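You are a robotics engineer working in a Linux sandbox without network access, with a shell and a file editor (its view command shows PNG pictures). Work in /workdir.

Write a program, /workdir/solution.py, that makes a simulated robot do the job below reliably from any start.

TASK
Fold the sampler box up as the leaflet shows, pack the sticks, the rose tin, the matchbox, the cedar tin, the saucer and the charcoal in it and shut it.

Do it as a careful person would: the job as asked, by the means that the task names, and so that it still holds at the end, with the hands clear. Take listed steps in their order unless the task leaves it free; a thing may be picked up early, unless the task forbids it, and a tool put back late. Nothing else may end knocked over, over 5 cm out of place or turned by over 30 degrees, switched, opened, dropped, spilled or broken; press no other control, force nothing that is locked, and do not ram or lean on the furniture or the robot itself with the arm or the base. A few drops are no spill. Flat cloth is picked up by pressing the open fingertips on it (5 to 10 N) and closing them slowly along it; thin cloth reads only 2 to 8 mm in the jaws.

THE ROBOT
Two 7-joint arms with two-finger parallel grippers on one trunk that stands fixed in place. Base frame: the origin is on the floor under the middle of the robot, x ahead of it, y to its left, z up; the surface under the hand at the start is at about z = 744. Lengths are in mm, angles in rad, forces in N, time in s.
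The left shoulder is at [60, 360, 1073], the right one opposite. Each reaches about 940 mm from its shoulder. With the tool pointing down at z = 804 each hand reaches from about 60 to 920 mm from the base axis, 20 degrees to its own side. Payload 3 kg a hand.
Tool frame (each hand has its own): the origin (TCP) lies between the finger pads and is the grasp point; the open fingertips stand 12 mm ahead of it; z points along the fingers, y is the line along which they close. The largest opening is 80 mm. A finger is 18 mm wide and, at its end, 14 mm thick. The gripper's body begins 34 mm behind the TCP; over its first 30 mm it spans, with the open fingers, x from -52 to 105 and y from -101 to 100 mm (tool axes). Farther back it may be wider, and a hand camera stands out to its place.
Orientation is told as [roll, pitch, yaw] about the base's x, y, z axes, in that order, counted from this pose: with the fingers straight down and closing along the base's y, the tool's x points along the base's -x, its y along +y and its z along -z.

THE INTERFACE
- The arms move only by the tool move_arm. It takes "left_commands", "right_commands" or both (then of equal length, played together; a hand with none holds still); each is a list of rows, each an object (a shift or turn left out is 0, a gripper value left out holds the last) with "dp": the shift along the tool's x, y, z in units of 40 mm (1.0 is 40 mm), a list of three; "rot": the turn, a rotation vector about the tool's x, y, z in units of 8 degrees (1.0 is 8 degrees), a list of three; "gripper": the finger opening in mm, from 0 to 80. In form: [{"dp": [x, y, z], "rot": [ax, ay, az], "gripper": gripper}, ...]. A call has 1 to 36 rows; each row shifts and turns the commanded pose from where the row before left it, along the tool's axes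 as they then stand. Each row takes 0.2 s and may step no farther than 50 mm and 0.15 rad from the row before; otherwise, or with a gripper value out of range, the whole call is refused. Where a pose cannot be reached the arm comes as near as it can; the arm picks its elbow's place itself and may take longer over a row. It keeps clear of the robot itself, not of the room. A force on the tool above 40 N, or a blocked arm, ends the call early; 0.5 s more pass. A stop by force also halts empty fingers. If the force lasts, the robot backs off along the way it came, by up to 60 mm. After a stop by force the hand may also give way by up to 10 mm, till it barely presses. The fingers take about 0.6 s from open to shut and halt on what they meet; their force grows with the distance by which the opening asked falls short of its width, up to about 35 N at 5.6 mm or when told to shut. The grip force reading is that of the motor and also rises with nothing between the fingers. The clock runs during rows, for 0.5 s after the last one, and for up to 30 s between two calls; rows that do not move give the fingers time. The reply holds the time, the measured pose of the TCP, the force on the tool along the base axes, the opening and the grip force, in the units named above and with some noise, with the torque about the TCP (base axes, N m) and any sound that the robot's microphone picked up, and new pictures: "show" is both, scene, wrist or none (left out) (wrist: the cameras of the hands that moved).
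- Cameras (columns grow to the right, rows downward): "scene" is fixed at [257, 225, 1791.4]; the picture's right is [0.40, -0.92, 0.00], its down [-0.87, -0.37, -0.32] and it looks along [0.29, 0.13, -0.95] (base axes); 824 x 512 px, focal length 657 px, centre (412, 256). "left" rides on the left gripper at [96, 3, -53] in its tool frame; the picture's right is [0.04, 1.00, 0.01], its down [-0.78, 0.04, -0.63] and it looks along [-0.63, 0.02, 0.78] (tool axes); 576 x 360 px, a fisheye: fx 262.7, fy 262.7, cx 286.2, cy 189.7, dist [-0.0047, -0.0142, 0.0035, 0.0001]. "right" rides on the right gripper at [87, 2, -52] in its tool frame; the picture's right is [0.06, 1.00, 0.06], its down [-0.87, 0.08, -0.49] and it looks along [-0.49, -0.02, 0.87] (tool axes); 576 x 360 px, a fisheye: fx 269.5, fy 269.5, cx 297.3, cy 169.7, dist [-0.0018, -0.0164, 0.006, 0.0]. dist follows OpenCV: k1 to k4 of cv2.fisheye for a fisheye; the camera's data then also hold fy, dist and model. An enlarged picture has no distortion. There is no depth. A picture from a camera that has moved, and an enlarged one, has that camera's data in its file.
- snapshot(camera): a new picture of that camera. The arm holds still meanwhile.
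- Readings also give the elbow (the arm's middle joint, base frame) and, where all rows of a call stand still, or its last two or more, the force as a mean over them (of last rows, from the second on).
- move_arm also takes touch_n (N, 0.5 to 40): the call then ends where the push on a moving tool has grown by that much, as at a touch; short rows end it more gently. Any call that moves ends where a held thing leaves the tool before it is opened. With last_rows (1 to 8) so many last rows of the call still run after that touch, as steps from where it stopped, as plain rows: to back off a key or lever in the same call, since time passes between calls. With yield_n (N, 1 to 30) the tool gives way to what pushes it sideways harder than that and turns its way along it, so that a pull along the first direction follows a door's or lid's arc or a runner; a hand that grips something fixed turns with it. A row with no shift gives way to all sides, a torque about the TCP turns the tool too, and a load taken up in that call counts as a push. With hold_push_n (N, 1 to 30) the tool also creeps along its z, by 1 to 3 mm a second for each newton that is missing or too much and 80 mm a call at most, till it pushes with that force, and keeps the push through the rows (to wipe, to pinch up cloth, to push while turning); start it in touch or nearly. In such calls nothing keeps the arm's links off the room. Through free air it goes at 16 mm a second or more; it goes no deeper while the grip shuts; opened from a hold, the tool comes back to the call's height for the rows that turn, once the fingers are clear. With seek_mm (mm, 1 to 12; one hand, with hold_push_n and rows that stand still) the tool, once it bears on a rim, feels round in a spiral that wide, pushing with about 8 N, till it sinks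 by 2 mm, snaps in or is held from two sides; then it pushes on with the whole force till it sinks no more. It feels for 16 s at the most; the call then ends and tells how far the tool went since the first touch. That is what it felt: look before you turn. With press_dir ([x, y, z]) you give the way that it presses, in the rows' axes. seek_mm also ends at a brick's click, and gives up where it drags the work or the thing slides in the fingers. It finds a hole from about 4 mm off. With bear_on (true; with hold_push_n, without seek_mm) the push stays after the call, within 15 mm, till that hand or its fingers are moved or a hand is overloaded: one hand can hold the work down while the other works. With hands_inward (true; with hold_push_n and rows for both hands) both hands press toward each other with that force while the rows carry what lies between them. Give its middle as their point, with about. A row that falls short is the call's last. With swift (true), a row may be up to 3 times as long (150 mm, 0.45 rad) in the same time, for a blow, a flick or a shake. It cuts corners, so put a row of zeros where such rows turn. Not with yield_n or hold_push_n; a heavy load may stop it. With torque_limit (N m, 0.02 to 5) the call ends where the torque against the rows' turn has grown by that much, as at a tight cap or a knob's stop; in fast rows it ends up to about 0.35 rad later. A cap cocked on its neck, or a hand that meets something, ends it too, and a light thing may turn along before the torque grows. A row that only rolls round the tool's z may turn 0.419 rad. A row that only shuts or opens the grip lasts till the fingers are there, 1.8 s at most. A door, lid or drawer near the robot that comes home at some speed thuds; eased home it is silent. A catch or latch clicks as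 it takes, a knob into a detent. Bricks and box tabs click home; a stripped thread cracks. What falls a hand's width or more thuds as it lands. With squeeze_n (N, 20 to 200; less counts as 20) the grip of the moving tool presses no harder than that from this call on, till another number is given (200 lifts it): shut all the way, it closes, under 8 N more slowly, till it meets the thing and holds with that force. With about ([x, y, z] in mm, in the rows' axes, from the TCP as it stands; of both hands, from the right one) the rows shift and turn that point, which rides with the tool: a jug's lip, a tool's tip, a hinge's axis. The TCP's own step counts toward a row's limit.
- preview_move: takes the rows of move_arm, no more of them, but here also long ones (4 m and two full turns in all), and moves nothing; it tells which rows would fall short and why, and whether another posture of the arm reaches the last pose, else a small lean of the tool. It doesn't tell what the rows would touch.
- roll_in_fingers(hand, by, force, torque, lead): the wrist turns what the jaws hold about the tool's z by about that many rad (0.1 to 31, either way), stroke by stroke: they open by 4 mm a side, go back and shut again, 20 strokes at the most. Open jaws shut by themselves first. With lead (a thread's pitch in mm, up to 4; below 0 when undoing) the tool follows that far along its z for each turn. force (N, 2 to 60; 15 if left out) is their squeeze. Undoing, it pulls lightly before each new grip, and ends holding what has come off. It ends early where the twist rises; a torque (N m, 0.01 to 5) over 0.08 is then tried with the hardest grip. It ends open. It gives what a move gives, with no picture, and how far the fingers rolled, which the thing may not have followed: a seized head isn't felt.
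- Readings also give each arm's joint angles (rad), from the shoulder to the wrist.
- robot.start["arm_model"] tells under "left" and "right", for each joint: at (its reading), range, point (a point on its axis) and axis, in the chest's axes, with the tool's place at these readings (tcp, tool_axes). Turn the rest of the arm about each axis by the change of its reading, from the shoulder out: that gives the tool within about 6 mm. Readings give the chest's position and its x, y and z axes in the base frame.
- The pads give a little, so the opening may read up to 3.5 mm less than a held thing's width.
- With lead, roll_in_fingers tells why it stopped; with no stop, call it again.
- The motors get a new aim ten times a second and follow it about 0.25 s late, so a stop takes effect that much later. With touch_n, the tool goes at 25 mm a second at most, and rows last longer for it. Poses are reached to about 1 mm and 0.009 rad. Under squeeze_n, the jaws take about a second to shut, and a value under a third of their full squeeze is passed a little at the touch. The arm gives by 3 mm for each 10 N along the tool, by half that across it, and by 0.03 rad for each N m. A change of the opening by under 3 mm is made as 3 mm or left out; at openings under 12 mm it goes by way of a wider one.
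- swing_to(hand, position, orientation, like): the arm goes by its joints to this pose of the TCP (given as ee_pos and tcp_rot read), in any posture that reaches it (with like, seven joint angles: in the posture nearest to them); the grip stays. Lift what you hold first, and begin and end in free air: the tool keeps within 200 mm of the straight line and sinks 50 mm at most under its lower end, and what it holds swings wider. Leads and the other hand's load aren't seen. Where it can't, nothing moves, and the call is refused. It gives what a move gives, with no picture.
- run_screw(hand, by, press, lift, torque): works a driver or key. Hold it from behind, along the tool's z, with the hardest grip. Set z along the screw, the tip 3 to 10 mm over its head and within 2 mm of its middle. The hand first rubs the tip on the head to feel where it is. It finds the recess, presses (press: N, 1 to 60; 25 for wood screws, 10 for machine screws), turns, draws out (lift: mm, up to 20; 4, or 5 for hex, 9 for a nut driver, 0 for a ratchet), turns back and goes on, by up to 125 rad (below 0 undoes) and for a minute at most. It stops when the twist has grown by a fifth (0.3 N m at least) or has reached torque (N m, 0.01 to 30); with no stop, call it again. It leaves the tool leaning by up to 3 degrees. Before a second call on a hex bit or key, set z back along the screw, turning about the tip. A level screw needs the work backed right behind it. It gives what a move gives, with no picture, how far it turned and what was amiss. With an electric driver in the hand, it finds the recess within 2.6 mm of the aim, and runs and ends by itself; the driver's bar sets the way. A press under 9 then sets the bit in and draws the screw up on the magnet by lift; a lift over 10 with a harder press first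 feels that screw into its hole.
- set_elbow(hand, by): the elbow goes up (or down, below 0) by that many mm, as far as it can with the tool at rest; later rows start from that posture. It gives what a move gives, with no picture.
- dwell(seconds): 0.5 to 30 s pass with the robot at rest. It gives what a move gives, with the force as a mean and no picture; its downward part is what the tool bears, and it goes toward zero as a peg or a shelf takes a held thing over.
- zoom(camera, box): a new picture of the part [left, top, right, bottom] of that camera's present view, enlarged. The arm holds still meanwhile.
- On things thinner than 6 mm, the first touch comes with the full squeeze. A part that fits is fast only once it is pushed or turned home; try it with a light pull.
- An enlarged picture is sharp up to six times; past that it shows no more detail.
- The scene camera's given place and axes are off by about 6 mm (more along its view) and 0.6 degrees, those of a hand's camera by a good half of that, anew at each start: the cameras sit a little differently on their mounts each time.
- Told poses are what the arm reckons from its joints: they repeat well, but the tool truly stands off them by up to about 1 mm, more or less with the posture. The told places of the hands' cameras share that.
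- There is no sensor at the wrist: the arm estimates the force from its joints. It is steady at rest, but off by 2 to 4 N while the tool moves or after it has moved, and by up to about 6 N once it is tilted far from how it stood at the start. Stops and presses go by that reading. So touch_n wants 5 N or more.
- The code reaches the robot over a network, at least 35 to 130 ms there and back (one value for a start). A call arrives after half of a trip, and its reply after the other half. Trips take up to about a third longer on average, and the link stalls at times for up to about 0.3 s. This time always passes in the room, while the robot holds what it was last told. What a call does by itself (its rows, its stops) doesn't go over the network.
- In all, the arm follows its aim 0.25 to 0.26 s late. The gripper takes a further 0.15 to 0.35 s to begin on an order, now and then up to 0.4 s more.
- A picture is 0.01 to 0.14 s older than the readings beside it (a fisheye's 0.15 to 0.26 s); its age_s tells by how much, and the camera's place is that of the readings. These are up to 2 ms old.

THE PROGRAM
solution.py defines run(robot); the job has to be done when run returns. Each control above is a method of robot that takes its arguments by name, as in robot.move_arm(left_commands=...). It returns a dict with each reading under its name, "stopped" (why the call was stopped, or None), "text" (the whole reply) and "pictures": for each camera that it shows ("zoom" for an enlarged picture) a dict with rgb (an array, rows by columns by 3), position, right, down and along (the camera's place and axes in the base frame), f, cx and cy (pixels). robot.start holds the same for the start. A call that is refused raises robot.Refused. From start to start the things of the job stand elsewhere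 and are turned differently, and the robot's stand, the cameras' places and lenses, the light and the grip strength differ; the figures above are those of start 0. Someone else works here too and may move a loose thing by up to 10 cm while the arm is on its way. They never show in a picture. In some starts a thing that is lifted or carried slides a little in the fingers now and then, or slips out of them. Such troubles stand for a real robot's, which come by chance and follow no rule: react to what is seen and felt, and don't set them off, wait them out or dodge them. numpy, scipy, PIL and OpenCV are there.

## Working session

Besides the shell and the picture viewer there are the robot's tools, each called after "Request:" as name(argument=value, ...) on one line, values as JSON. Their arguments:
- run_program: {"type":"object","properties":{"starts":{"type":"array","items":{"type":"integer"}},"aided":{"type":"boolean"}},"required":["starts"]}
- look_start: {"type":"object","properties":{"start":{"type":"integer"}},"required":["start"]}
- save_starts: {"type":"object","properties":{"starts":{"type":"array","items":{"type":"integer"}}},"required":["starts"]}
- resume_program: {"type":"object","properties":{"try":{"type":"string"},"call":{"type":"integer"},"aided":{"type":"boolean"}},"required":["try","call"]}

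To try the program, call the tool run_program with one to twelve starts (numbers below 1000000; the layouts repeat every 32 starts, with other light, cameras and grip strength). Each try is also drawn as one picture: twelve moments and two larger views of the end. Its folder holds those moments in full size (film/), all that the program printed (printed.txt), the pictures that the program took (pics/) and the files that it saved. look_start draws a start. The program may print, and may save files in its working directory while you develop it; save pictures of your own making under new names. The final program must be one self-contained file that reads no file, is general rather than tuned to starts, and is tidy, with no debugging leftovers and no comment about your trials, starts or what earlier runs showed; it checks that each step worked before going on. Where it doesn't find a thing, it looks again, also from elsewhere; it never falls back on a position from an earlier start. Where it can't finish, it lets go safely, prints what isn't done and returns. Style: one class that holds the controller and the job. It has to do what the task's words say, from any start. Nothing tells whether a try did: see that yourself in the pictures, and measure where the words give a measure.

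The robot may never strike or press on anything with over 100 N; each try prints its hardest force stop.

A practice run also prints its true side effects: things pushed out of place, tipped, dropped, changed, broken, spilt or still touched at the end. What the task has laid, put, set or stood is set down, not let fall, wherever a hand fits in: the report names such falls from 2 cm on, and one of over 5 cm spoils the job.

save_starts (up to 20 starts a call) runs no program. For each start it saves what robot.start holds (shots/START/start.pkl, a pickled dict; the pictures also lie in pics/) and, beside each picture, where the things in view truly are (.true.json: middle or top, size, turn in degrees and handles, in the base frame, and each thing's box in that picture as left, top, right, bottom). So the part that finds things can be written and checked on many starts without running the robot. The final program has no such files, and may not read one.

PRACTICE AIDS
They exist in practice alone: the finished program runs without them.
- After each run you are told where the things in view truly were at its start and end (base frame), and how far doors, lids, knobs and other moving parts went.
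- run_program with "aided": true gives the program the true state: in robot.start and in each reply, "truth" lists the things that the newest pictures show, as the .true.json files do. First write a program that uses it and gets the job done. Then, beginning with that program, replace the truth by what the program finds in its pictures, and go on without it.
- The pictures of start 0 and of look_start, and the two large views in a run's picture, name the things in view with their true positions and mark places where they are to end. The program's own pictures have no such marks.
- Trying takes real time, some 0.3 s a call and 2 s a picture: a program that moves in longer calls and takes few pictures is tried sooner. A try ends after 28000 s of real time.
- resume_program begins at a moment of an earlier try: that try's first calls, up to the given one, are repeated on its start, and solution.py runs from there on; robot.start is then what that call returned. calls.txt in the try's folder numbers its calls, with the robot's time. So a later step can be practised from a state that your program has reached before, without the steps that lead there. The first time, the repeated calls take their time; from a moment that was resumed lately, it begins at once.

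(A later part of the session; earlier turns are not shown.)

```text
truly, at the start (base frame, mm): sampler box middle [512.0, 172.0, 744.0], turned -3.0 degrees; sticks middle [480.0, -187.0, 752.0], turned 79.0 degrees; sampler box inside top [512.0, 174.0, 745.0], turned -3.0 degrees; rose tin middle [576.0, -189.0, 753.0], turned 11.0 degrees; matchbox middle [635.0, -57.0, 750.0], turned 111.0 degrees; cedar tin middle [850.0, -179.0, 753.0], turned 60.0 degrees; saucer middle [753.0, -225.0, 751.0], turned 174.0 degrees; charcoal middle [540.0, -314.0, 752.0], turned -79.0 degrees; box leaflet middle [795.0, 165.0, 875.0], turned -83.0 degrees; sampler box right side middle [623.0, 167.0, 744.0], turned to 0.0 degrees (shut 90.0, open 0.0); sampler box right back ear middle [628.0, 278.0, 744.0], turned to 0.0 degrees (shut 90.0, open 0.0); sampler box back wall middle [517.0, 283.0, 744.0], turned to -0.0 degrees (shut 90.0, open 0.0); sampler box right front ear middle [618.0, 55.0, 744.0], turned to -0.0 degrees (shut 90.0, open 0.0); sampler box front wall middle [507.0, 61.0, 744.0], turned to -0.0 degrees (shut 90.0, open 0.0); sampler box wall top middle [506.0, 33.0, 744.0], turned to -0.0 degrees (shut 90.0, open 0.0); sampler box left side middle [401.0, 177.0, 744.0], turned to 0.0 degrees (shut 90.0, open 0.0)
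truly, at the end (base frame, mm): sampler box middle [551.0, 107.0, 744.0], turned 7.0 degrees; yellow leaf bowl middle [488.0, 642.0, 757.0], turned -68.0 degrees; pink leaf bowl middle [573.0, 652.0, 757.0], turned -118.0 degrees; sampler box left front ear middle [504.0, 17.0, 769.0], turned to 89.6 degrees (shut 90.0, open 0.0); sampler box wall top middle [561.0, 24.0, 793.0], turned to 87.6 degrees (shut 90.0, open 0.0); sampler box front wall middle [561.0, 21.0, 769.0], turned to 89.4 degrees (shut 90.0, open 0.0); sampler box inner wall middle [560.0, 28.0, 769.0], turned to 91.6 degrees (shut 90.0, open 0.0); sampler box left back ear middle [481.0, 183.0, 769.0], turned to 89.6 degrees (shut 90.0, open 0.0); sampler box back wall middle [540.0, 194.0, 769.0], turned to 87.6 degrees (shut 90.0, open 0.0); sampler box left side middle [465.0, 96.0, 769.0], turned to 89.6 degrees (shut 90.0, open 0.0); sampler box left lid wing middle [470.0, 102.0, 770.0], turned to 93.4 degrees (shut 90.0, open 0.0)
truly, parts that move: sampler box right side turns from 90 (shut) to 0 (open) degrees: 0 at the start, 0 to 133.7 on the way, 89.6 at the end; sampler box right back ear turns from 90 (shut) to 0 (open) degrees: 0 at the start, 0 to 90.3 on the way, 89.6 at the end; sampler box back wall turns from 90 (shut) to 0 (open) degrees: -0 at the start, -2.4 to 90.5 on the way, 87.6 at the end; sampler box right front ear turns from 90 (shut) to 0 (open) degrees: -0 at the start, -0 to 93.2 on the way, 89.6 at the end; sampler box front wall turns from 90 (shut) to 0 (open) degrees: -0 at the start, -0.1 to 90.7 on the way, 89.4 at the end; sampler box wall top turns from 90 (shut) to 0 (open) degrees: -0 at the start, -0 to 98.8 on the way, 87.6 at the end; sampler box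 left side turns from 90 (shut) to 0 (open) degrees: 0 at the start, 0 to 132.6 on the way, 89.6 at the end; sampler box lid turns from 90 (shut) to 0 (open) degrees: 0 at the start, 0 to 94.7 on the way, 94.7 at the end

start 24: the program ran to its end; ended at 817 s after 529 calls; force stops 0; side effects: none; picture: runs/090_start24/film.png
truly, at the start (base frame, mm): sampler box middle [533.0, 57.0, 742.0], turned 30.0 degrees; sticks middle [519.0, -271.0, 750.0], turned 28.0 degrees; sampler box inside top [532.0, 58.0, 743.0], turned 30.0 degrees; rose tin middle [482.0, -356.0, 751.0], turned -56.0 degrees; matchbox middle [565.0, -185.0, 748.0], turned -151.0 degrees; cedar tin middle [731.0, -276.0, 751.0], turned 18.0 degrees; saucer middle [487.0, -199.0, 749.0], turned -17.0 degrees; charcoal middle [686.0, -193.0, 750.0], turned -47.0 degrees; box leaflet middle [801.0, 88.0, 873.0], turned -85.0 degrees; sampler box right side middle [629.0, 112.0, 742.0], turned to 0.0 degrees (shut 90.0, open 0.0); sampler box right front ear middle [685.0, 14.0, 742.0], turned to -0.0 degrees (shut 90.0, open 0.0); sampler box right back ear middle [574.0, 208.0, 742.0], turned to 0.0 degrees (shut 90.0, open 0.0); sampler box front wall middle [588.0, -40.0, 742.0], turned to -0.0 degrees (shut 90.0, open 0.0); sampler box back wall middle [477.0, 153.0, 742.0], turned to -0.0 degrees (shut 90.0, open 0.0); sampler box wall top middle [602.0, -64.0, 742.0], turned to -0.0 degrees (shut 90.0, open 0.0); sampler box inner wall middle [616.0, -88.0, 742.0], turned to -0.0 degrees (shut 90.0, open 0.0)
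truly, at the end (base frame, mm): sampler box inside top [530.0, 57.0, 743.0], turned 4.0 degrees; sampler box wall top middle [536.0, -28.0, 791.0], turned to 88.1 degrees (shut 90.0, open 0.0); sampler box left front ear middle [479.0, -33.0, 767.0], turned to 89.6 degrees (shut 90.0, open 0.0); sampler box front wall middle [536.0, -32.0, 766.0], turned to 89.4 degrees (shut 90.0, open 0.0); sampler box inner wall middle [536.0, -24.0, 767.0], turned to 91.0 degrees (shut 90.0, open 0.0); sampler box lid flap middle [535.0, -20.0, 764.0], turned to 85.0 degrees (shut 90.0, open 0.0); sampler box left side middle [443.0, 48.0, 766.0], turned to 89.6 degrees (shut 90.0, open 0.0); sampler box left lid wing middle [449.0, 54.0, 768.0], turned to 93.2 degrees (shut 90.0, open 0.0); sampler box lid middle [529.0, 62.0, 787.0], turned to 94.7 degrees (shut 90.0, open 0.0); burner leaflet middle [745.0, 766.0, 873.0], turned -85.0 degrees; sampler box right side middle [616.0, 61.0, 766.0], turned to 89.6 degrees (shut 90.0, open 0.0)
truly, parts that move: sampler box right side turns from 90 (shut) to 0 (open) degrees: 0 at the start, 0 to 134.4 on the way, 89.6 at the end; sampler box right front ear turns from 90 (shut) to 0 (open) degrees: -0 at the start, -0.3 to 101.5 on the way, 89.6 at the end; sampler box right back ear turns from 90 (shut) to 0 (open) degrees: 0 at the start, -0.3 to 90.6 on the way, 89.6 at the end; sampler box front wall turns from 90 (shut) to 0 (open) degrees: -0 at the start, -0 to 91 on the way, 89.4 at the end; sampler box back wall turns from 90 (shut) to 0 (open) degrees: -0 at the start, -2.5 to 90.5 on the way, 87.6 at the end; sampler box wall top turns from 90 (shut) to 0 (open) degrees: -0 at the start, -0.1 to 98.8 on the way, 88.1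 at the end; sampler box inner wall turns from 90 (shut) to 0 (open) degrees: -0 at the start, -0 to 108.4 on the way, 91 at the end; sampler box lid turns from 90 (shut) to 0 (open) degrees: -0 at the start, -0 to 94.7 on the way, 94.7 at the end
pack the rose tin the rose tin is not between the fingers

start 25: the program ran to its end; ended at 702 s after 489 calls; force stops 0; side effects: none; picture: runs/090_start25/film.png
truly, at the start (base frame, mm): sampler box middle [427.0, 85.0, 744.0], turned -4.0 degrees; sticks middle [395.0, -396.0, 753.0], turned -52.0 degrees; sampler box inside top [427.0, 87.0, 746.0], turned -4.0 degrees; rose tin middle [507.0, -231.0, 754.0], turned -131.0 degrees; matchbox middle [369.0, -198.0, 751.0], turned 54.0 degrees; cedar tin middle [593.0, -339.0, 754.0], turned 13.0 degrees; saucer middle [656.0, -237.0, 751.0], turned -167.0 degrees; charcoal middle [506.0, -361.0, 753.0], turned 125.0 degrees; sampler box front wall middle [418.0, -26.0, 744.0], turned to -0.0 degrees (shut 90.0, open 0.0); sampler box left side middle [316.0, 93.0, 744.0], turned to 0.0 degrees (shut 90.0, open 0.0); sampler box wall top middle [416.0, -54.0, 744.0], turned to -0.0 degrees (shut 90.0, open 0.0); sampler box left front ear middle [307.0, -19.0, 744.0], turned to -0.0 degrees (shut 90.0, open 0.0); sampler box right side middle [538.0, 77.0, 744.0], turned to 0.0 degrees (shut 90.0, open 0.0); sampler box back wall middle [435.0, 196.0, 744.0], turned to -0.0 degrees (shut 90.0, open 0.0); sampler box inner wall middle [414.0, -81.0, 744.0], turned to 0.0 degrees (shut 90.0, open 0.0); sampler box right front ear middle [529.0, -35.0, 744.0], turned to -0.0 degrees (shut 90.0, open 0.0)
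truly, at the end (base frame, mm): sampler box inside top [486.0, 84.0, 746.0], turned 1.0 degrees; sampler box wall top middle [487.0, -1.0, 794.0], turned to 87.9 degrees (shut 90.0, open 0.0); sampler box left front ear middle [430.0, -2.0, 769.0], turned to 89.6 degrees (shut 90.0, open 0.0); sampler box front wall middle [487.0, -4.0, 769.0], turned to 89.4 degrees (shut 90.0, open 0.0); sampler box inner wall middle [487.0, 3.0, 770.0], turned to 91.3 degrees (shut 90.0, open 0.0); burner leaflet middle [687.0, 741.0, 876.0], turned -88.0 degrees; sampler box lid middle [486.0, 89.0, 790.0], turned to 94.7 degrees (shut 90.0, open 0.0); sampler box left side middle [399.0, 81.0, 769.0], turned to 89.6 degrees (shut 90.0, open 0.0); sampler box left lid wing middle [405.0, 85.0, 771.0], turned to 93.2 degrees (shut 90.0, open 0.0); sampler box left back ear middle [425.0, 165.0, 769.0], turned to 89.5 degrees (shut 90.0, open 0.0); sampler box back wall middle [484.0, 170.0, 769.0], turned to 87.6 degrees (shut 90.0, open 0.0)
truly, parts that move: sampler box front wall turns from 90 (shut) to 0 (open) degrees: -0 at the start, -0.1 to 91.3 on the way, 89.4 at the end; sampler box left side turns from 90 (shut) to 0 (open) degrees: 0 at the start, 0 to 133.8 on the way, 89.6 at the end; sampler box wall top turns from 90 (shut) to 0 (open) degrees: -0 at the start, -0 to 99 on the way, 87.9 at the end; sampler box left front ear turns from 90 (shut) to 0 (open) degrees: -0 at the start, -0 to 107.8 on the way, 89.6 at the end; sampler box right side turns from 90 (shut) to 0 (open) degrees: 0 at the start, 0 to 134.9 on the way, 89.6 at the end; sampler box back wall turns from 90 (shut) to 0 (open) degrees: -0 at the start, -2.4 to 90.5 on the way, 87.6 at the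 end; sampler box inner wall turns from 90 (shut) to 0 (open) degrees: 0 at the start, 0 to 108.9 on the way, 91.3 at the end; sampler box right front ear turns from 90 (shut) to 0 (open) degrees: -0 at the start, -0.7 to 107.7 on the way, 89.6 at the end
raise the far side the blank slid in the fingers

start 26: the program ran to its end; ended at 797 s after 517 calls; force stops 0; side effects: none; picture: runs/090_start26/film.png
truly, at the start (base frame, mm): sampler box middle [436.0, 41.0, 749.0], turned 2.0 degrees; sticks middle [384.0, -363.0, 757.0], turned -40.0 degrees; sampler box inside top [436.0, 42.0, 750.0], turned 2.0 degrees; rose tin middle [510.0, -340.0, 758.0], turned -89.0 degrees; matchbox middle [466.0, -223.0, 755.0], turned 39.0 degrees; cedar tin middle [555.0, -204.0, 758.0], turned 1.0 degrees; saucer middle [597.0, -314.0, 755.0], turned 170.0 degrees; charcoal middle [370.0, -209.0, 757.0], turned -75.0 degrees; sampler box left side middle [325.0, 37.0, 749.0], turned to 0.0 degrees (shut 90.0, open 0.0); sampler box front wall middle [439.0, -70.0, 749.0], turned to -0.0 degrees (shut 90.0, open 0.0); sampler box back wall middle [432.0, 152.0, 749.0], turned to -0.0 degrees (shut 90.0, open 0.0); sampler box wall top middle [440.0, -98.0, 749.0], turned to -0.0 degrees (shut 90.0, open 0.0); sampler box left front ear middle [328.0, -75.0, 749.0], turned to -0.0 degrees (shut 90.0, open 0.0); sampler box right side middle [547.0, 44.0, 749.0], turned to 0.0 degrees (shut 90.0, open 0.0); sampler box left back ear middle [321.0, 148.0, 749.0], turned to 0.0 degrees (shut 90.0, open 0.0); sampler box inner wall middle [441.0, -126.0, 749.0], turned to 0.0 degrees (shut 90.0, open 0.0)
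truly, at the end (base frame, mm): sampler box middle [484.0, 38.0, 749.0], turned 0.0 degrees; sampler box inside top [484.0, 40.0, 750.0], turned 0.0 degrees; pink leaf bowl middle [548.0, 500.0, 762.0], turned -134.0 degrees; sampler box wall top middle [484.0, -45.0, 798.0], turned to 89.4 degrees (shut 90.0, open 0.0); sampler box left front ear middle [426.0, -45.0, 773.0], turned to 89.6 degrees (shut 90.0, open 0.0); sampler box front wall middle [484.0, -48.0, 773.0], turned to 89.4 degrees (shut 90.0, open 0.0); sampler box inner wall middle [484.0, -41.0, 774.0], turned to 89.7 degrees (shut 90.0, open 0.0); burner leaflet middle [692.0, 730.0, 880.0], turned -89.0 degrees; sampler box lid middle [484.0, 45.0, 794.0], turned to 94.7 degrees (shut 90.0, open 0.0); sampler box left side middle [397.0, 38.0, 773.0], turned to 89.6 degrees (shut 90.0, open 0.0); sampler box left lid wing middle [403.0, 43.0, 775.0], turned to 92.8 degrees (shut 90.0, open 0.0); sampler box right side middle [570.0, 39.0, 773.0], turned to 89.6 degrees (shut 90.0, open 0.0)
truly, parts that move: sampler box left side turns from 90 (shut) to 0 (open) degrees: 0 at the start, 0 to 134.4 on the way, 89.6 at the end; sampler box front wall turns from 90 (shut) to 0 (open) degrees: -0 at the start, -0.1 to 91.1 on the way, 89.4 at the end; sampler box back wall turns from 90 (shut) to 0 (open) degrees: -0 at the start, -2.5 to 90.5 on the way, 87.6 at the end; sampler box wall top turns from 90 (shut) to 0 (open) degrees: -0 at the start, -0 to 98.6 on the way, 89.4 at the end; sampler box left front ear turns from 90 (shut) to 0 (open) degrees: -0 at the start, -0.6 to 107.5 on the way, 89.6 at the end; sampler box right side turns from 90 (shut) to 0 (open) degrees: 0 at the start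, 0 to 135.9 on the way, 89.6 at the end; sampler box left back ear turns from 90 (shut) to 0 (open) degrees: 0 at the start, -0.6 to 90.1 on the way, 89.5 at the end; sampler box inner wall turns from 90 (shut) to 0 (open) degrees: 0 at the start, 0 to 108.5 on the way, 89.7 at the end

start 27: the program ran to its end; ended at 730 s after 489 calls; force stops 0; side effects: none; picture: runs/090_start27/film.png
truly, at the start (base frame, mm): sampler box middle [548.0, 6.0, 750.0], turned -8.0 degrees; sticks middle [418.0, -351.0, 759.0], turned -51.0 degrees; sampler box inside top [548.0, 8.0, 752.0], turned -8.0 degrees; rose tin middle [419.0, -203.0, 760.0], turned -127.0 degrees; matchbox middle [684.0, -434.0, 757.0], turned -42.0 degrees; cedar tin middle [715.0, -344.0, 760.0], turned -19.0 degrees; saucer middle [467.0, -449.0, 757.0], turned 1.0 degrees; charcoal middle [583.0, -363.0, 759.0], turned 167.0 degrees; box leaflet middle [817.0, -55.0, 881.0], turned -99.0 degrees; sampler box right side middle [658.0, -10.0, 750.0], turned to 0.0 degrees (shut 90.0, open 0.0); sampler box right back ear middle [674.0, 99.0, 750.0], turned to 0.0 degrees (shut 90.0, open 0.0); sampler box right front ear middle [641.0, -121.0, 750.0], turned to -0.0 degrees (shut 90.0, open 0.0); sampler box back wall middle [564.0, 116.0, 750.0], turned to -0.0 degrees (shut 90.0, open 0.0); sampler box front wall middle [532.0, -104.0, 750.0], turned to -0.0 degrees (shut 90.0, open 0.0); sampler box wall top middle [527.0, -131.0, 750.0], turned to -0.0 degrees (shut 90.0, open 0.0); sampler box right lid wing middle [680.0, 210.0, 750.0], turned to 0.0 degrees (shut 90.0, open 0.0)
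truly, at the end (base frame, mm): sampler box middle [523.0, 10.0, 750.0], turned -7.0 degrees; sampler box inside top [524.0, 12.0, 752.0], turned -7.0 degrees; green leaf bowl middle [555.0, 499.0, 763.0], turned -119.0 degrees; sampler box wall top middle [513.0, -73.0, 800.0], turned to 82.2 degrees (shut 90.0, open 0.0); sampler box left front ear middle [456.0, -65.0, 775.0], turned to 89.6 degrees (shut 90.0, open 0.0); sampler box front wall middle [512.0, -76.0, 775.0], turned to 89.5 degrees (shut 90.0, open 0.0); sampler box inner wall middle [513.0, -69.0, 776.0], turned to 96.9 degrees (shut 90.0, open 0.0); sampler box lid flap middle [514.0, -64.0, 773.0], turned to 85.1 degrees (shut 90.0, open 0.0); yellow leaf bowl middle [647.0, 485.0, 763.0], turned -84.0 degrees; brown smoke-fall cone middle [588.0, 763.0, 769.0], turned 81.0 degrees; sampler box lid middle [524.0, 17.0, 796.0], turned to 94.7 degrees (shut 90.0, open 0.0); sampler box left side middle [437.0, 21.0, 775.0], turned to 89.6 degrees (shut 90.0, open 0.0); sampler box left lid wing middle [444.0, 25.0, 777.0], turned to 93.3 degrees (shut 90.0, open 0.0); sampler box right side middle [609.0, -1.0, 775.0], turned to 89.6 degrees (shut 90.0, open 0.0); blue pond dish middle [708.0, 649.0, 763.0], turned -99.0 degrees; pink leaf bowl middle [732.0, 474.0, 763.0], turned -134.0 degrees
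truly, parts that move: sampler box right side turns from 90 (shut) to 0 (open) degrees: 0 at the start, 0 to 133.4 on the way, 89.6 at the end; sampler box right back ear turns from 90 (shut) to 0 (open) degrees: 0 at the start, 0 to 90.1 on the way, 89.4 at the end; sampler box right front ear turns from 90 (shut) to 0 (open) degrees: -0 at the start, -0 to 106 on the way, 89.6 at the end; sampler box back wall turns from 90 (shut) to 0 (open) degrees: -0 at the start, -2.6 to 90.5 on the way, 87.7 at the end; sampler box front wall turns from 90 (shut) to 0 (open) degrees: -0 at the start, -0 to 91.2 on the way, 89.5 at the end; sampler box wall top turns from 90 (shut) to 0 (open) degrees: -0 at the start, -0 to 98.9 on the way, 82.2 at the end; sampler box right lid wing turns from 90 (shut) to 0 (open) degrees: 0 at the start, 0 to 172 on the way, 92 at the end; sampler box left lid wing turns from 90 (shut) to 0 (open) degrees: 0 at the start, 0 to 172 on the way, 93.3 at the end

start 28: the program ran to its end; ended at 808 s after 552 calls; force stops 0; side effects: none; picture: runs/090_start28/film.png
truly, at the start (base frame, mm): sampler box middle [526.0, 90.0, 740.0], turned 30.0 degrees; sticks middle [530.0, -243.0, 748.0], turned -42.0 degrees; sampler box inside top [525.0, 91.0, 741.0], turned 30.0 degrees; rose tin middle [712.0, -206.0, 749.0], turned 84.0 degrees; matchbox middle [831.0, -215.0, 746.0], turned -134.0 degrees; cedar tin middle [522.0, -323.0, 749.0], turned 15.0 degrees; saucer middle [487.0, -129.0, 746.0], turned 50.0 degrees; charcoal middle [647.0, -372.0, 748.0], turned 66.0 degrees; sampler box back wall middle [471.0, 186.0, 740.0], turned to -0.0 degrees (shut 90.0, open 0.0); sampler box right side middle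 [623.0, 145.0, 740.0], turned to 0.0 degrees (shut 90.0, open 0.0); sampler box right back ear middle [568.0, 241.0, 740.0], turned to 0.0 degrees (shut 90.0, open 0.0); sampler box left side middle [430.0, 35.0, 740.0], turned to 0.0 degrees (shut 90.0, open 0.0); sampler box front wall middle [581.0, -7.0, 740.0], turned to -0.0 degrees (shut 90.0, open 0.0); sampler box left back ear middle [375.0, 131.0, 740.0], turned to 0.0 degrees (shut 90.0, open 0.0); sampler box wall top middle [595.0, -31.0, 740.0], turned to -0.0 degrees (shut 90.0, open 0.0); sampler box right front ear middle [678.0, 47.0, 740.0], turned to -0.0 degrees (shut 90.0, open 0.0)
truly, at the end (base frame, mm): green leaf bowl middle [364.0, 559.0, 753.0], turned -99.0 degrees; yellow leaf bowl middle [454.0, 581.0, 753.0], turned -64.0 degrees; pink leaf bowl middle [539.0, 593.0, 753.0], turned -114.0 degrees; sampler box left front ear middle [507.0, 0.0, 764.0], turned to 89.6 degrees (shut 90.0, open 0.0); sampler box wall top middle [564.0, 11.0, 789.0], turned to 81.3 degrees (shut 90.0, open 0.0); burner leaflet middle [665.0, 790.0, 871.0], turned -79.0 degrees; sampler box front wall middle [564.0, 8.0, 764.0], turned to 89.5 degrees (shut 90.0, open 0.0); sampler box inner wall middle [563.0, 15.0, 766.0], turned to 97.8 degrees (shut 90.0, open 0.0); sampler box lid flap middle [562.0, 19.0, 762.0], turned to 85.0 degrees (shut 90.0, open 0.0); sampler box left side middle [462.0, 76.0, 764.0], turned to 89.6 degrees (shut 90.0, open 0.0); sampler box left lid wing middle [467.0, 81.0, 766.0], turned to 93.4 degrees (shut 90.0, open 0.0); sampler box lid middle [546.0, 100.0, 785.0], turned to 94.7 degrees (shut 90.0, open 0.0)
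truly, parts that move: sampler box back wall turns from 90 (shut) to 0 (open) degrees: -0 at the start, -2.5 to 90.5 on the way, 87.6 at the end; sampler box right side turns from 90 (shut) to 0 (open) degrees: 0 at the start, 0 to 131.1 on the way, 89.6 at the end; sampler box right back ear turns from 90 (shut) to 0 (open) degrees: 0 at the start, 0 to 90 on the way, 89.5 at the end; sampler box left side turns from 90 (shut) to 0 (open) degrees: 0 at the start, 0 to 132.3 on the way, 89.6 at the end; sampler box front wall turns from 90 (shut) to 0 (open) degrees: -0 at the start, -0 to 91 on the way, 89.5 at the end; sampler box left back ear turns from 90 (shut) to 0 (open) degrees: 0 at the start, 0 to 90.7 on the way, 89.5 at the end; sampler box wall top turns from 90 (shut) to 0 (open) degrees: -0 at the start, -0 to 98.9 on the way, 81.3 at the end; sampler box right front ear turns from 90 (shut) to 0 (open) degrees: -0 at the start, -0 to 100.7 on the way, 89.6 at the end
clear space something slipped out of the fingers
pack the cedar tin something slipped out of the fingers

start 29: the program ran to its end; ended at 703 s after 488 calls; force stops 0; side effects: none; picture: runs/090_start29/film.png
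truly, at the start (base frame, mm): sampler box middle [599.0, 104.0, 741.0], turned 1.0 degrees; sticks middle [500.0, -322.0, 749.0], turned 76.0 degrees; sampler box inside top [599.0, 106.0, 742.0], turned 1.0 degrees; rose tin middle [665.0, -247.0, 750.0], turned 126.0 degrees; matchbox middle [631.0, -160.0, 747.0], turned -161.0 degrees; cedar tin middle [601.0, -444.0, 750.0], turned -141.0 degrees; saucer middle [660.0, -328.0, 748.0], turned -27.0 degrees; charcoal middle [600.0, -288.0, 749.0], turned 71.0 degrees; sampler box back wall middle [597.0, 215.0, 741.0], turned to -0.0 degrees (shut 90.0, open 0.0); sampler box right side middle [711.0, 107.0, 741.0], turned to 0.0 degrees (shut 90.0, open 0.0); sampler box right back ear middle [708.0, 217.0, 741.0], turned to 0.0 degrees (shut 90.0, open 0.0); sampler box left side middle [488.0, 101.0, 741.0], turned to 0.0 degrees (shut 90.0, open 0.0); sampler box left back ear middle [486.0, 212.0, 741.0], turned to 0.0 degrees (shut 90.0, open 0.0); sampler box front wall middle [602.0, -7.0, 741.0], turned to -0.0 degrees (shut 90.0, open 0.0); box leaflet middle [843.0, -30.0, 872.0], turned -99.0 degrees; sampler box lid middle [594.0, 321.0, 741.0], turned to 0.0 degrees (shut 90.0, open 0.0)
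truly, at the end (base frame, mm): green leaf bowl middle [556.0, 506.0, 754.0], turned -122.0 degrees; yellow leaf bowl middle [656.0, 513.0, 754.0], turned -81.0 degrees; sampler box wall top middle [526.0, 16.0, 790.0], turned to 88.6 degrees (shut 90.0, open 0.0); sampler box front wall middle [526.0, 13.0, 766.0], turned to 89.4 degrees (shut 90.0, open 0.0); sampler box left front ear middle [469.0, 23.0, 766.0], turned to 89.6 degrees (shut 90.0, open 0.0); sampler box inner wall middle [526.0, 20.0, 766.0], turned to 90.6 degrees (shut 90.0, open 0.0); blue pond dish middle [710.0, 678.0, 754.0], turned -96.0 degrees; pink leaf bowl middle [741.0, 505.0, 754.0], turned -131.0 degrees; sampler box left back ear middle [487.0, 189.0, 766.0], turned to 89.6 degrees (shut 90.0, open 0.0)
truly, parts that move: sampler box back wall turns from 90 (shut) to 0 (open) degrees: -0 at the start, -2.6 to 90.5 on the way, 87.6 at the end; sampler box right side turns from 90 (shut) to 0 (open) degrees: 0 at the start, 0 to 134.9 on the way, 89.6 at the end; sampler box right back ear turns from 90 (shut) to 0 (open) degrees: 0 at the start, -0.7 to 90.1 on the way, 89.6 at the end; sampler box left side turns from 90 (shut) to 0 (open) degrees: 0 at the start, 0 to 134.1 on the way, 89.1 at the end; sampler box left back ear turns from 90 (shut) to 0 (open) degrees: 0 at the start, 0 to 91.5 on the way, 89.6 at the end; sampler box front wall turns from 90 (shut) to 0 (open) degrees: -0 at the start, -0.1 to 90.9 on the way, 89.4 at the end; sampler box lid turns from 90 (shut) to 0 (open) degrees: 0 at the start, -0.1 to 94.7 on the way, 94.7 at the end; sampler box left lid wing turns from 90 (shut) to 0 (open) degrees: 0 at the start, 0 to 172 on the way, 92.6 at the end

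start 30: the program ran to its end; ended at 813 s after 550 calls; force stops 1, the hardest at 40 N; side effects: none; picture: runs/090_start30/film.png
truly, at the start (base frame, mm): sampler box middle [453.0, 62.0, 735.0], turned -5.0 degrees; sticks middle [546.0, -298.0, 744.0], turned -7.0 degrees; sampler box inside top [453.0, 63.0, 737.0], turned -5.0 degrees; rose tin middle [406.0, -373.0, 745.0], turned 23.0 degrees; matchbox middle [746.0, -334.0, 742.0], turned -73.0 degrees; cedar tin middle [416.0, -221.0, 745.0], turned 131.0 degrees; saucer middle [503.0, -418.0, 742.0], turned 24.0 degrees; charcoal middle [581.0, -413.0, 744.0], turned 48.0 degrees; sampler box front wall middle [443.0, -49.0, 735.0], turned to -0.0 degrees (shut 90.0, open 0.0); sampler box wall top middle [441.0, -77.0, 735.0], turned to -0.0 degrees (shut 90.0, open 0.0); sampler box inner wall middle [439.0, -104.0, 735.0], turned to 0.0 degrees (shut 90.0, open 0.0); sampler box right front ear middle [554.0, -60.0, 735.0], turned to -0.0 degrees (shut 90.0, open 0.0); sampler box right side middle [563.0, 52.0, 735.0], turned to 0.0 degrees (shut 90.0, open 0.0); sampler box left front ear middle [332.0, -41.0, 735.0], turned to -0.0 degrees (shut 90.0, open 0.0); box leaflet middle [753.0, 8.0, 867.0], turned -96.0 degrees; sampler box left side middle [342.0, 71.0, 735.0], turned to -0.0 degrees (shut 90.0, open 0.0)
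truly, at the end (base frame, mm): sampler box middle [503.0, 52.0, 735.0], turned -7.0 degrees; sampler box inside top [503.0, 53.0, 737.0], turned -7.0 degrees; green leaf bowl middle [471.0, 540.0, 748.0], turned -117.0 degrees; yellow leaf bowl middle [563.0, 529.0, 748.0], turned -82.0 degrees; sampler box wall top middle [492.0, -31.0, 785.0], turned to 88.8 degrees (shut 90.0, open 0.0); sampler box front wall middle [492.0, -35.0, 760.0], turned to 89.4 degrees (shut 90.0, open 0.0); pink leaf bowl middle [648.0, 519.0, 748.0], turned -132.0 degrees; sampler box left front ear middle [435.0, -24.0, 760.0], turned to 89.6 degrees (shut 90.0, open 0.0); sampler box inner wall middle [493.0, -27.0, 760.0], turned to 90.3 degrees (shut 90.0, open 0.0); sampler box lid flap middle [493.0, -23.0, 758.0], turned to 85.0 degrees (shut 90.0, open 0.0); blue pond dish middle [619.0, 693.0, 748.0], turned -97.0 degrees; sampler box lid middle [504.0, 59.0, 781.0], turned to 94.7 degrees (shut 90.0, open 0.0); sampler box left side middle [417.0, 63.0, 760.0], turned to 89.6 degrees (shut 90.0, open 0.0); sampler box left lid wing middle [423.0, 66.0, 762.0], turned to 93.0 degrees (shut 90.0, open 0.0); sampler box right side middle [589.0, 41.0, 760.0], turned to 89.6 degrees (shut 90.0, open 0.0)
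truly, parts that move: sampler box front wall turns from 90 (shut) to 0 (open) degrees: -0 at the start, -0 to 90.6 on the way, 89.4 at the end; sampler box wall top turns from 90 (shut) to 0 (open) degrees: -0 at the start, -0 to 98.8 on the way, 88.8 at the end; sampler box inner wall turns from 90 (shut) to 0 (open) degrees: 0 at the start, 0 to 107.4 on the way, 90.3 at the end; sampler box right front ear turns from 90 (shut) to 0 (open) degrees: -0 at the start, -0.2 to 90.9 on the way, 89.6 at the end; sampler box right side turns from 90 (shut) to 0 (open) degrees: 0 at the start, 0 to 134.1 on the way, 89.6 at the end; sampler box left front ear turns from 90 (shut) to 0 (open) degrees: -0 at the start, -0 to 108.4 on the way, 89.6 at the end; sampler box left side turns from 90 (shut) to 0 (open) degrees: -0 at the start, -0 to 132.9 on the way, 89.6 at the end; sampler box lid turns from 90 (shut) to 0 (open) degrees: 0 at the start, 0 to 94.7 on the way, 94.7 at the end
raise the near side stopped in row 6 (left hand): the force on the tool passed its limit at 40 N (the readings are from after the stop); the commanded pose is now the measured one
pack the matchbox the matchbox is not between the fingers

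start 31: the program ran to its end; ended at 779 s after 517 calls; force stops 1, the hardest at 40 N; side effects: none; picture: runs/090_start31/film.png
truly, at the start (base frame, mm): sampler box middle [558.0, 35.0, 732.0], turned 5.0 degrees; sticks middle [722.0, -431.0, 740.0], turned -89.0 degrees; sampler box inside top [558.0, 37.0, 733.0], turned 5.0 degrees; rose tin middle [697.0, -252.0, 741.0], turned -107.0 degrees; matchbox middle [615.0, -384.0, 738.0], turned -23.0 degrees; cedar tin middle [830.0, -192.0, 741.0], turned 98.0 degrees; saucer middle [598.0, -236.0, 739.0], turned 111.0 degrees; charcoal middle [814.0, -331.0, 740.0], turned 55.0 degrees; box leaflet middle [840.0, 73.0, 863.0], turned -84.0 degrees; sampler box right side middle [669.0, 45.0, 732.0], turned to 0.0 degrees (shut 90.0, open 0.0); sampler box right back ear middle [659.0, 155.0, 732.0], turned to 0.0 degrees (shut 90.0, open 0.0); sampler box back wall middle [549.0, 146.0, 732.0], turned to -0.0 degrees (shut 90.0, open 0.0); sampler box right front ear middle [678.0, -67.0, 732.0], turned to -0.0 degrees (shut 90.0, open 0.0); sampler box front wall middle [568.0, -76.0, 732.0], turned to -0.0 degrees (shut 90.0, open 0.0); sampler box wall top middle [570.0, -103.0, 732.0], turned to -0.0 degrees (shut 90.0, open 0.0); sampler box left side middle [447.0, 26.0, 732.0], turned to 0.0 degrees (shut 90.0, open 0.0)
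truly, at the end (base frame, mm): sampler box inside top [520.0, 29.0, 733.0], turned 9.0 degrees; green leaf bowl middle [428.0, 540.0, 745.0], turned -102.0 degrees; yellow leaf bowl middle [520.0, 553.0, 745.0], turned -67.0 degrees; pink leaf bowl middle [605.0, 566.0, 745.0], turned -117.0 degrees; sampler box left front ear middle [477.0, -64.0, 757.0], turned to 89.6 degrees (shut 90.0, open 0.0); sampler box wall top middle [534.0, -55.0, 781.0], turned to 88.4 degrees (shut 90.0, open 0.0); blue pond dish middle [531.0, 727.0, 745.0], turned -82.0 degrees; sampler box front wall middle [534.0, -58.0, 757.0], turned to 89.4 degrees (shut 90.0, open 0.0); sampler box inner wall middle [533.0, -51.0, 757.0], turned to 90.8 degrees (shut 90.0, open 0.0); sampler box lid flap middle [532.0, -47.0, 754.0], turned to 84.9 degrees (shut 90.0, open 0.0); sampler box left side middle [435.0, 14.0, 757.0], turned to 89.6 degrees (shut 90.0, open 0.0); sampler box left lid wing middle [440.0, 20.0, 758.0], turned to 93.2 degrees (shut 90.0, open 0.0); sampler box lid middle [520.0, 35.0, 778.0], turned to 94.7 degrees (shut 90.0, open 0.0); burner leaflet middle [739.0, 757.0, 863.0], turned -82.0 degrees; sampler box right side middle [606.0, 41.0, 757.0], turned to 89.6 degrees (shut 90.0, open 0.0); sampler box left back ear middle [449.0, 101.0, 757.0], turned to 89.6 degrees (shut 90.0, open 0.0)
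truly, parts that move: sampler box right side turns from 90 (shut) to 0 (open) degrees: 0 at the start, 0 to 134.1 on the way, 89.6 at the end; sampler box right back ear turns from 90 (shut) to 0 (open) degrees: 0 at the start, 0 to 90.1 on the way, 89.6 at the end; sampler box back wall turns from 90 (shut) to 0 (open) degrees: -0 at the start, -2.7 to 90.5 on the way, 87.6 at the end; sampler box right front ear turns from 90 (shut) to 0 (open) degrees: -0 at the start, -0.1 to 92.9 on the way, 89.6 at the end; sampler box front wall turns from 90 (shut) to 0 (open) degrees: -0 at the start, -0 to 90.7 on the way, 89.4 at the end; sampler box wall top turns from 90 (shut) to 0 (open) degrees: -0 at the start, -0 to 98.8 on the way, 88.4 at the end; sampler box left side turns from 90 (shut) to 0 (open) degrees: 0 at the start, 0 to 132.7 on the way, 89.6 at the end; sampler box left lid wing turns from 90 (shut) to 0 (open) degrees: 0 at the start, 0 to 172 on the way, 93.2 at the end
raise the near side stopped in row 6 (left hand): the force on the tool passed its limit at 40 N (the readings are from after the stop); the commanded pose is now the measured one
```

```bash
cd /workdir; ls runs | tail -30; wc -l src/*
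```

```text
t_dry.py: env FROM='pack the sticks' TO='shut the lid' (states cached in /tmp/dry), V=1 verbose (BIG output). Added keep_off_wall guard (set_elbow), askew grasps, park off wall.
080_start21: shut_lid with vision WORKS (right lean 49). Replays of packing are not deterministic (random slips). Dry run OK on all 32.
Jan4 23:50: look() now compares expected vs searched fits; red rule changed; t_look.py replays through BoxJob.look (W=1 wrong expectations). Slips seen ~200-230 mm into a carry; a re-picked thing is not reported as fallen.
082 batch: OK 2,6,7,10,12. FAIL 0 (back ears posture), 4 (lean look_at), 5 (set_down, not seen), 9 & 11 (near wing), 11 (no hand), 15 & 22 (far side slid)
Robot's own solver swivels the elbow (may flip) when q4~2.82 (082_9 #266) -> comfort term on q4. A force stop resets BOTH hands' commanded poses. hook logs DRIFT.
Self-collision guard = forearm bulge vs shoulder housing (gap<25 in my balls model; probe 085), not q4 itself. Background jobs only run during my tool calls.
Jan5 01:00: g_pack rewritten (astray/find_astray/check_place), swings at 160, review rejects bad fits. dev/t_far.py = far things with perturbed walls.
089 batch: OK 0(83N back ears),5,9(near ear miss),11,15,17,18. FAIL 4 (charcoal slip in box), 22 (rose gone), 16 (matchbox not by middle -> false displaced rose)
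082_start5
082_start6
082_start7
082_start9
083_start9
084_start9
085_start1
085_start4
089_start0
089_start11
089_start15
089_start16
089_start17
089_start18
089_start22
089_start4
089_start5
089_start9
090_start19
090_start20
090_start21
090_start23
090_start24
090_start25
090_start26
090_start27
090_start28
090_start29
090_start30
090_start31
   219 src/a_model.py
   285 src/b_vision.py
   152 src/c_arm.py
   220 src/d_things.py
   355 src/e_job.py
   382 src/f_fold.py
   364 src/g_pack.py
    65 src/h_main.py
  2042 total
```

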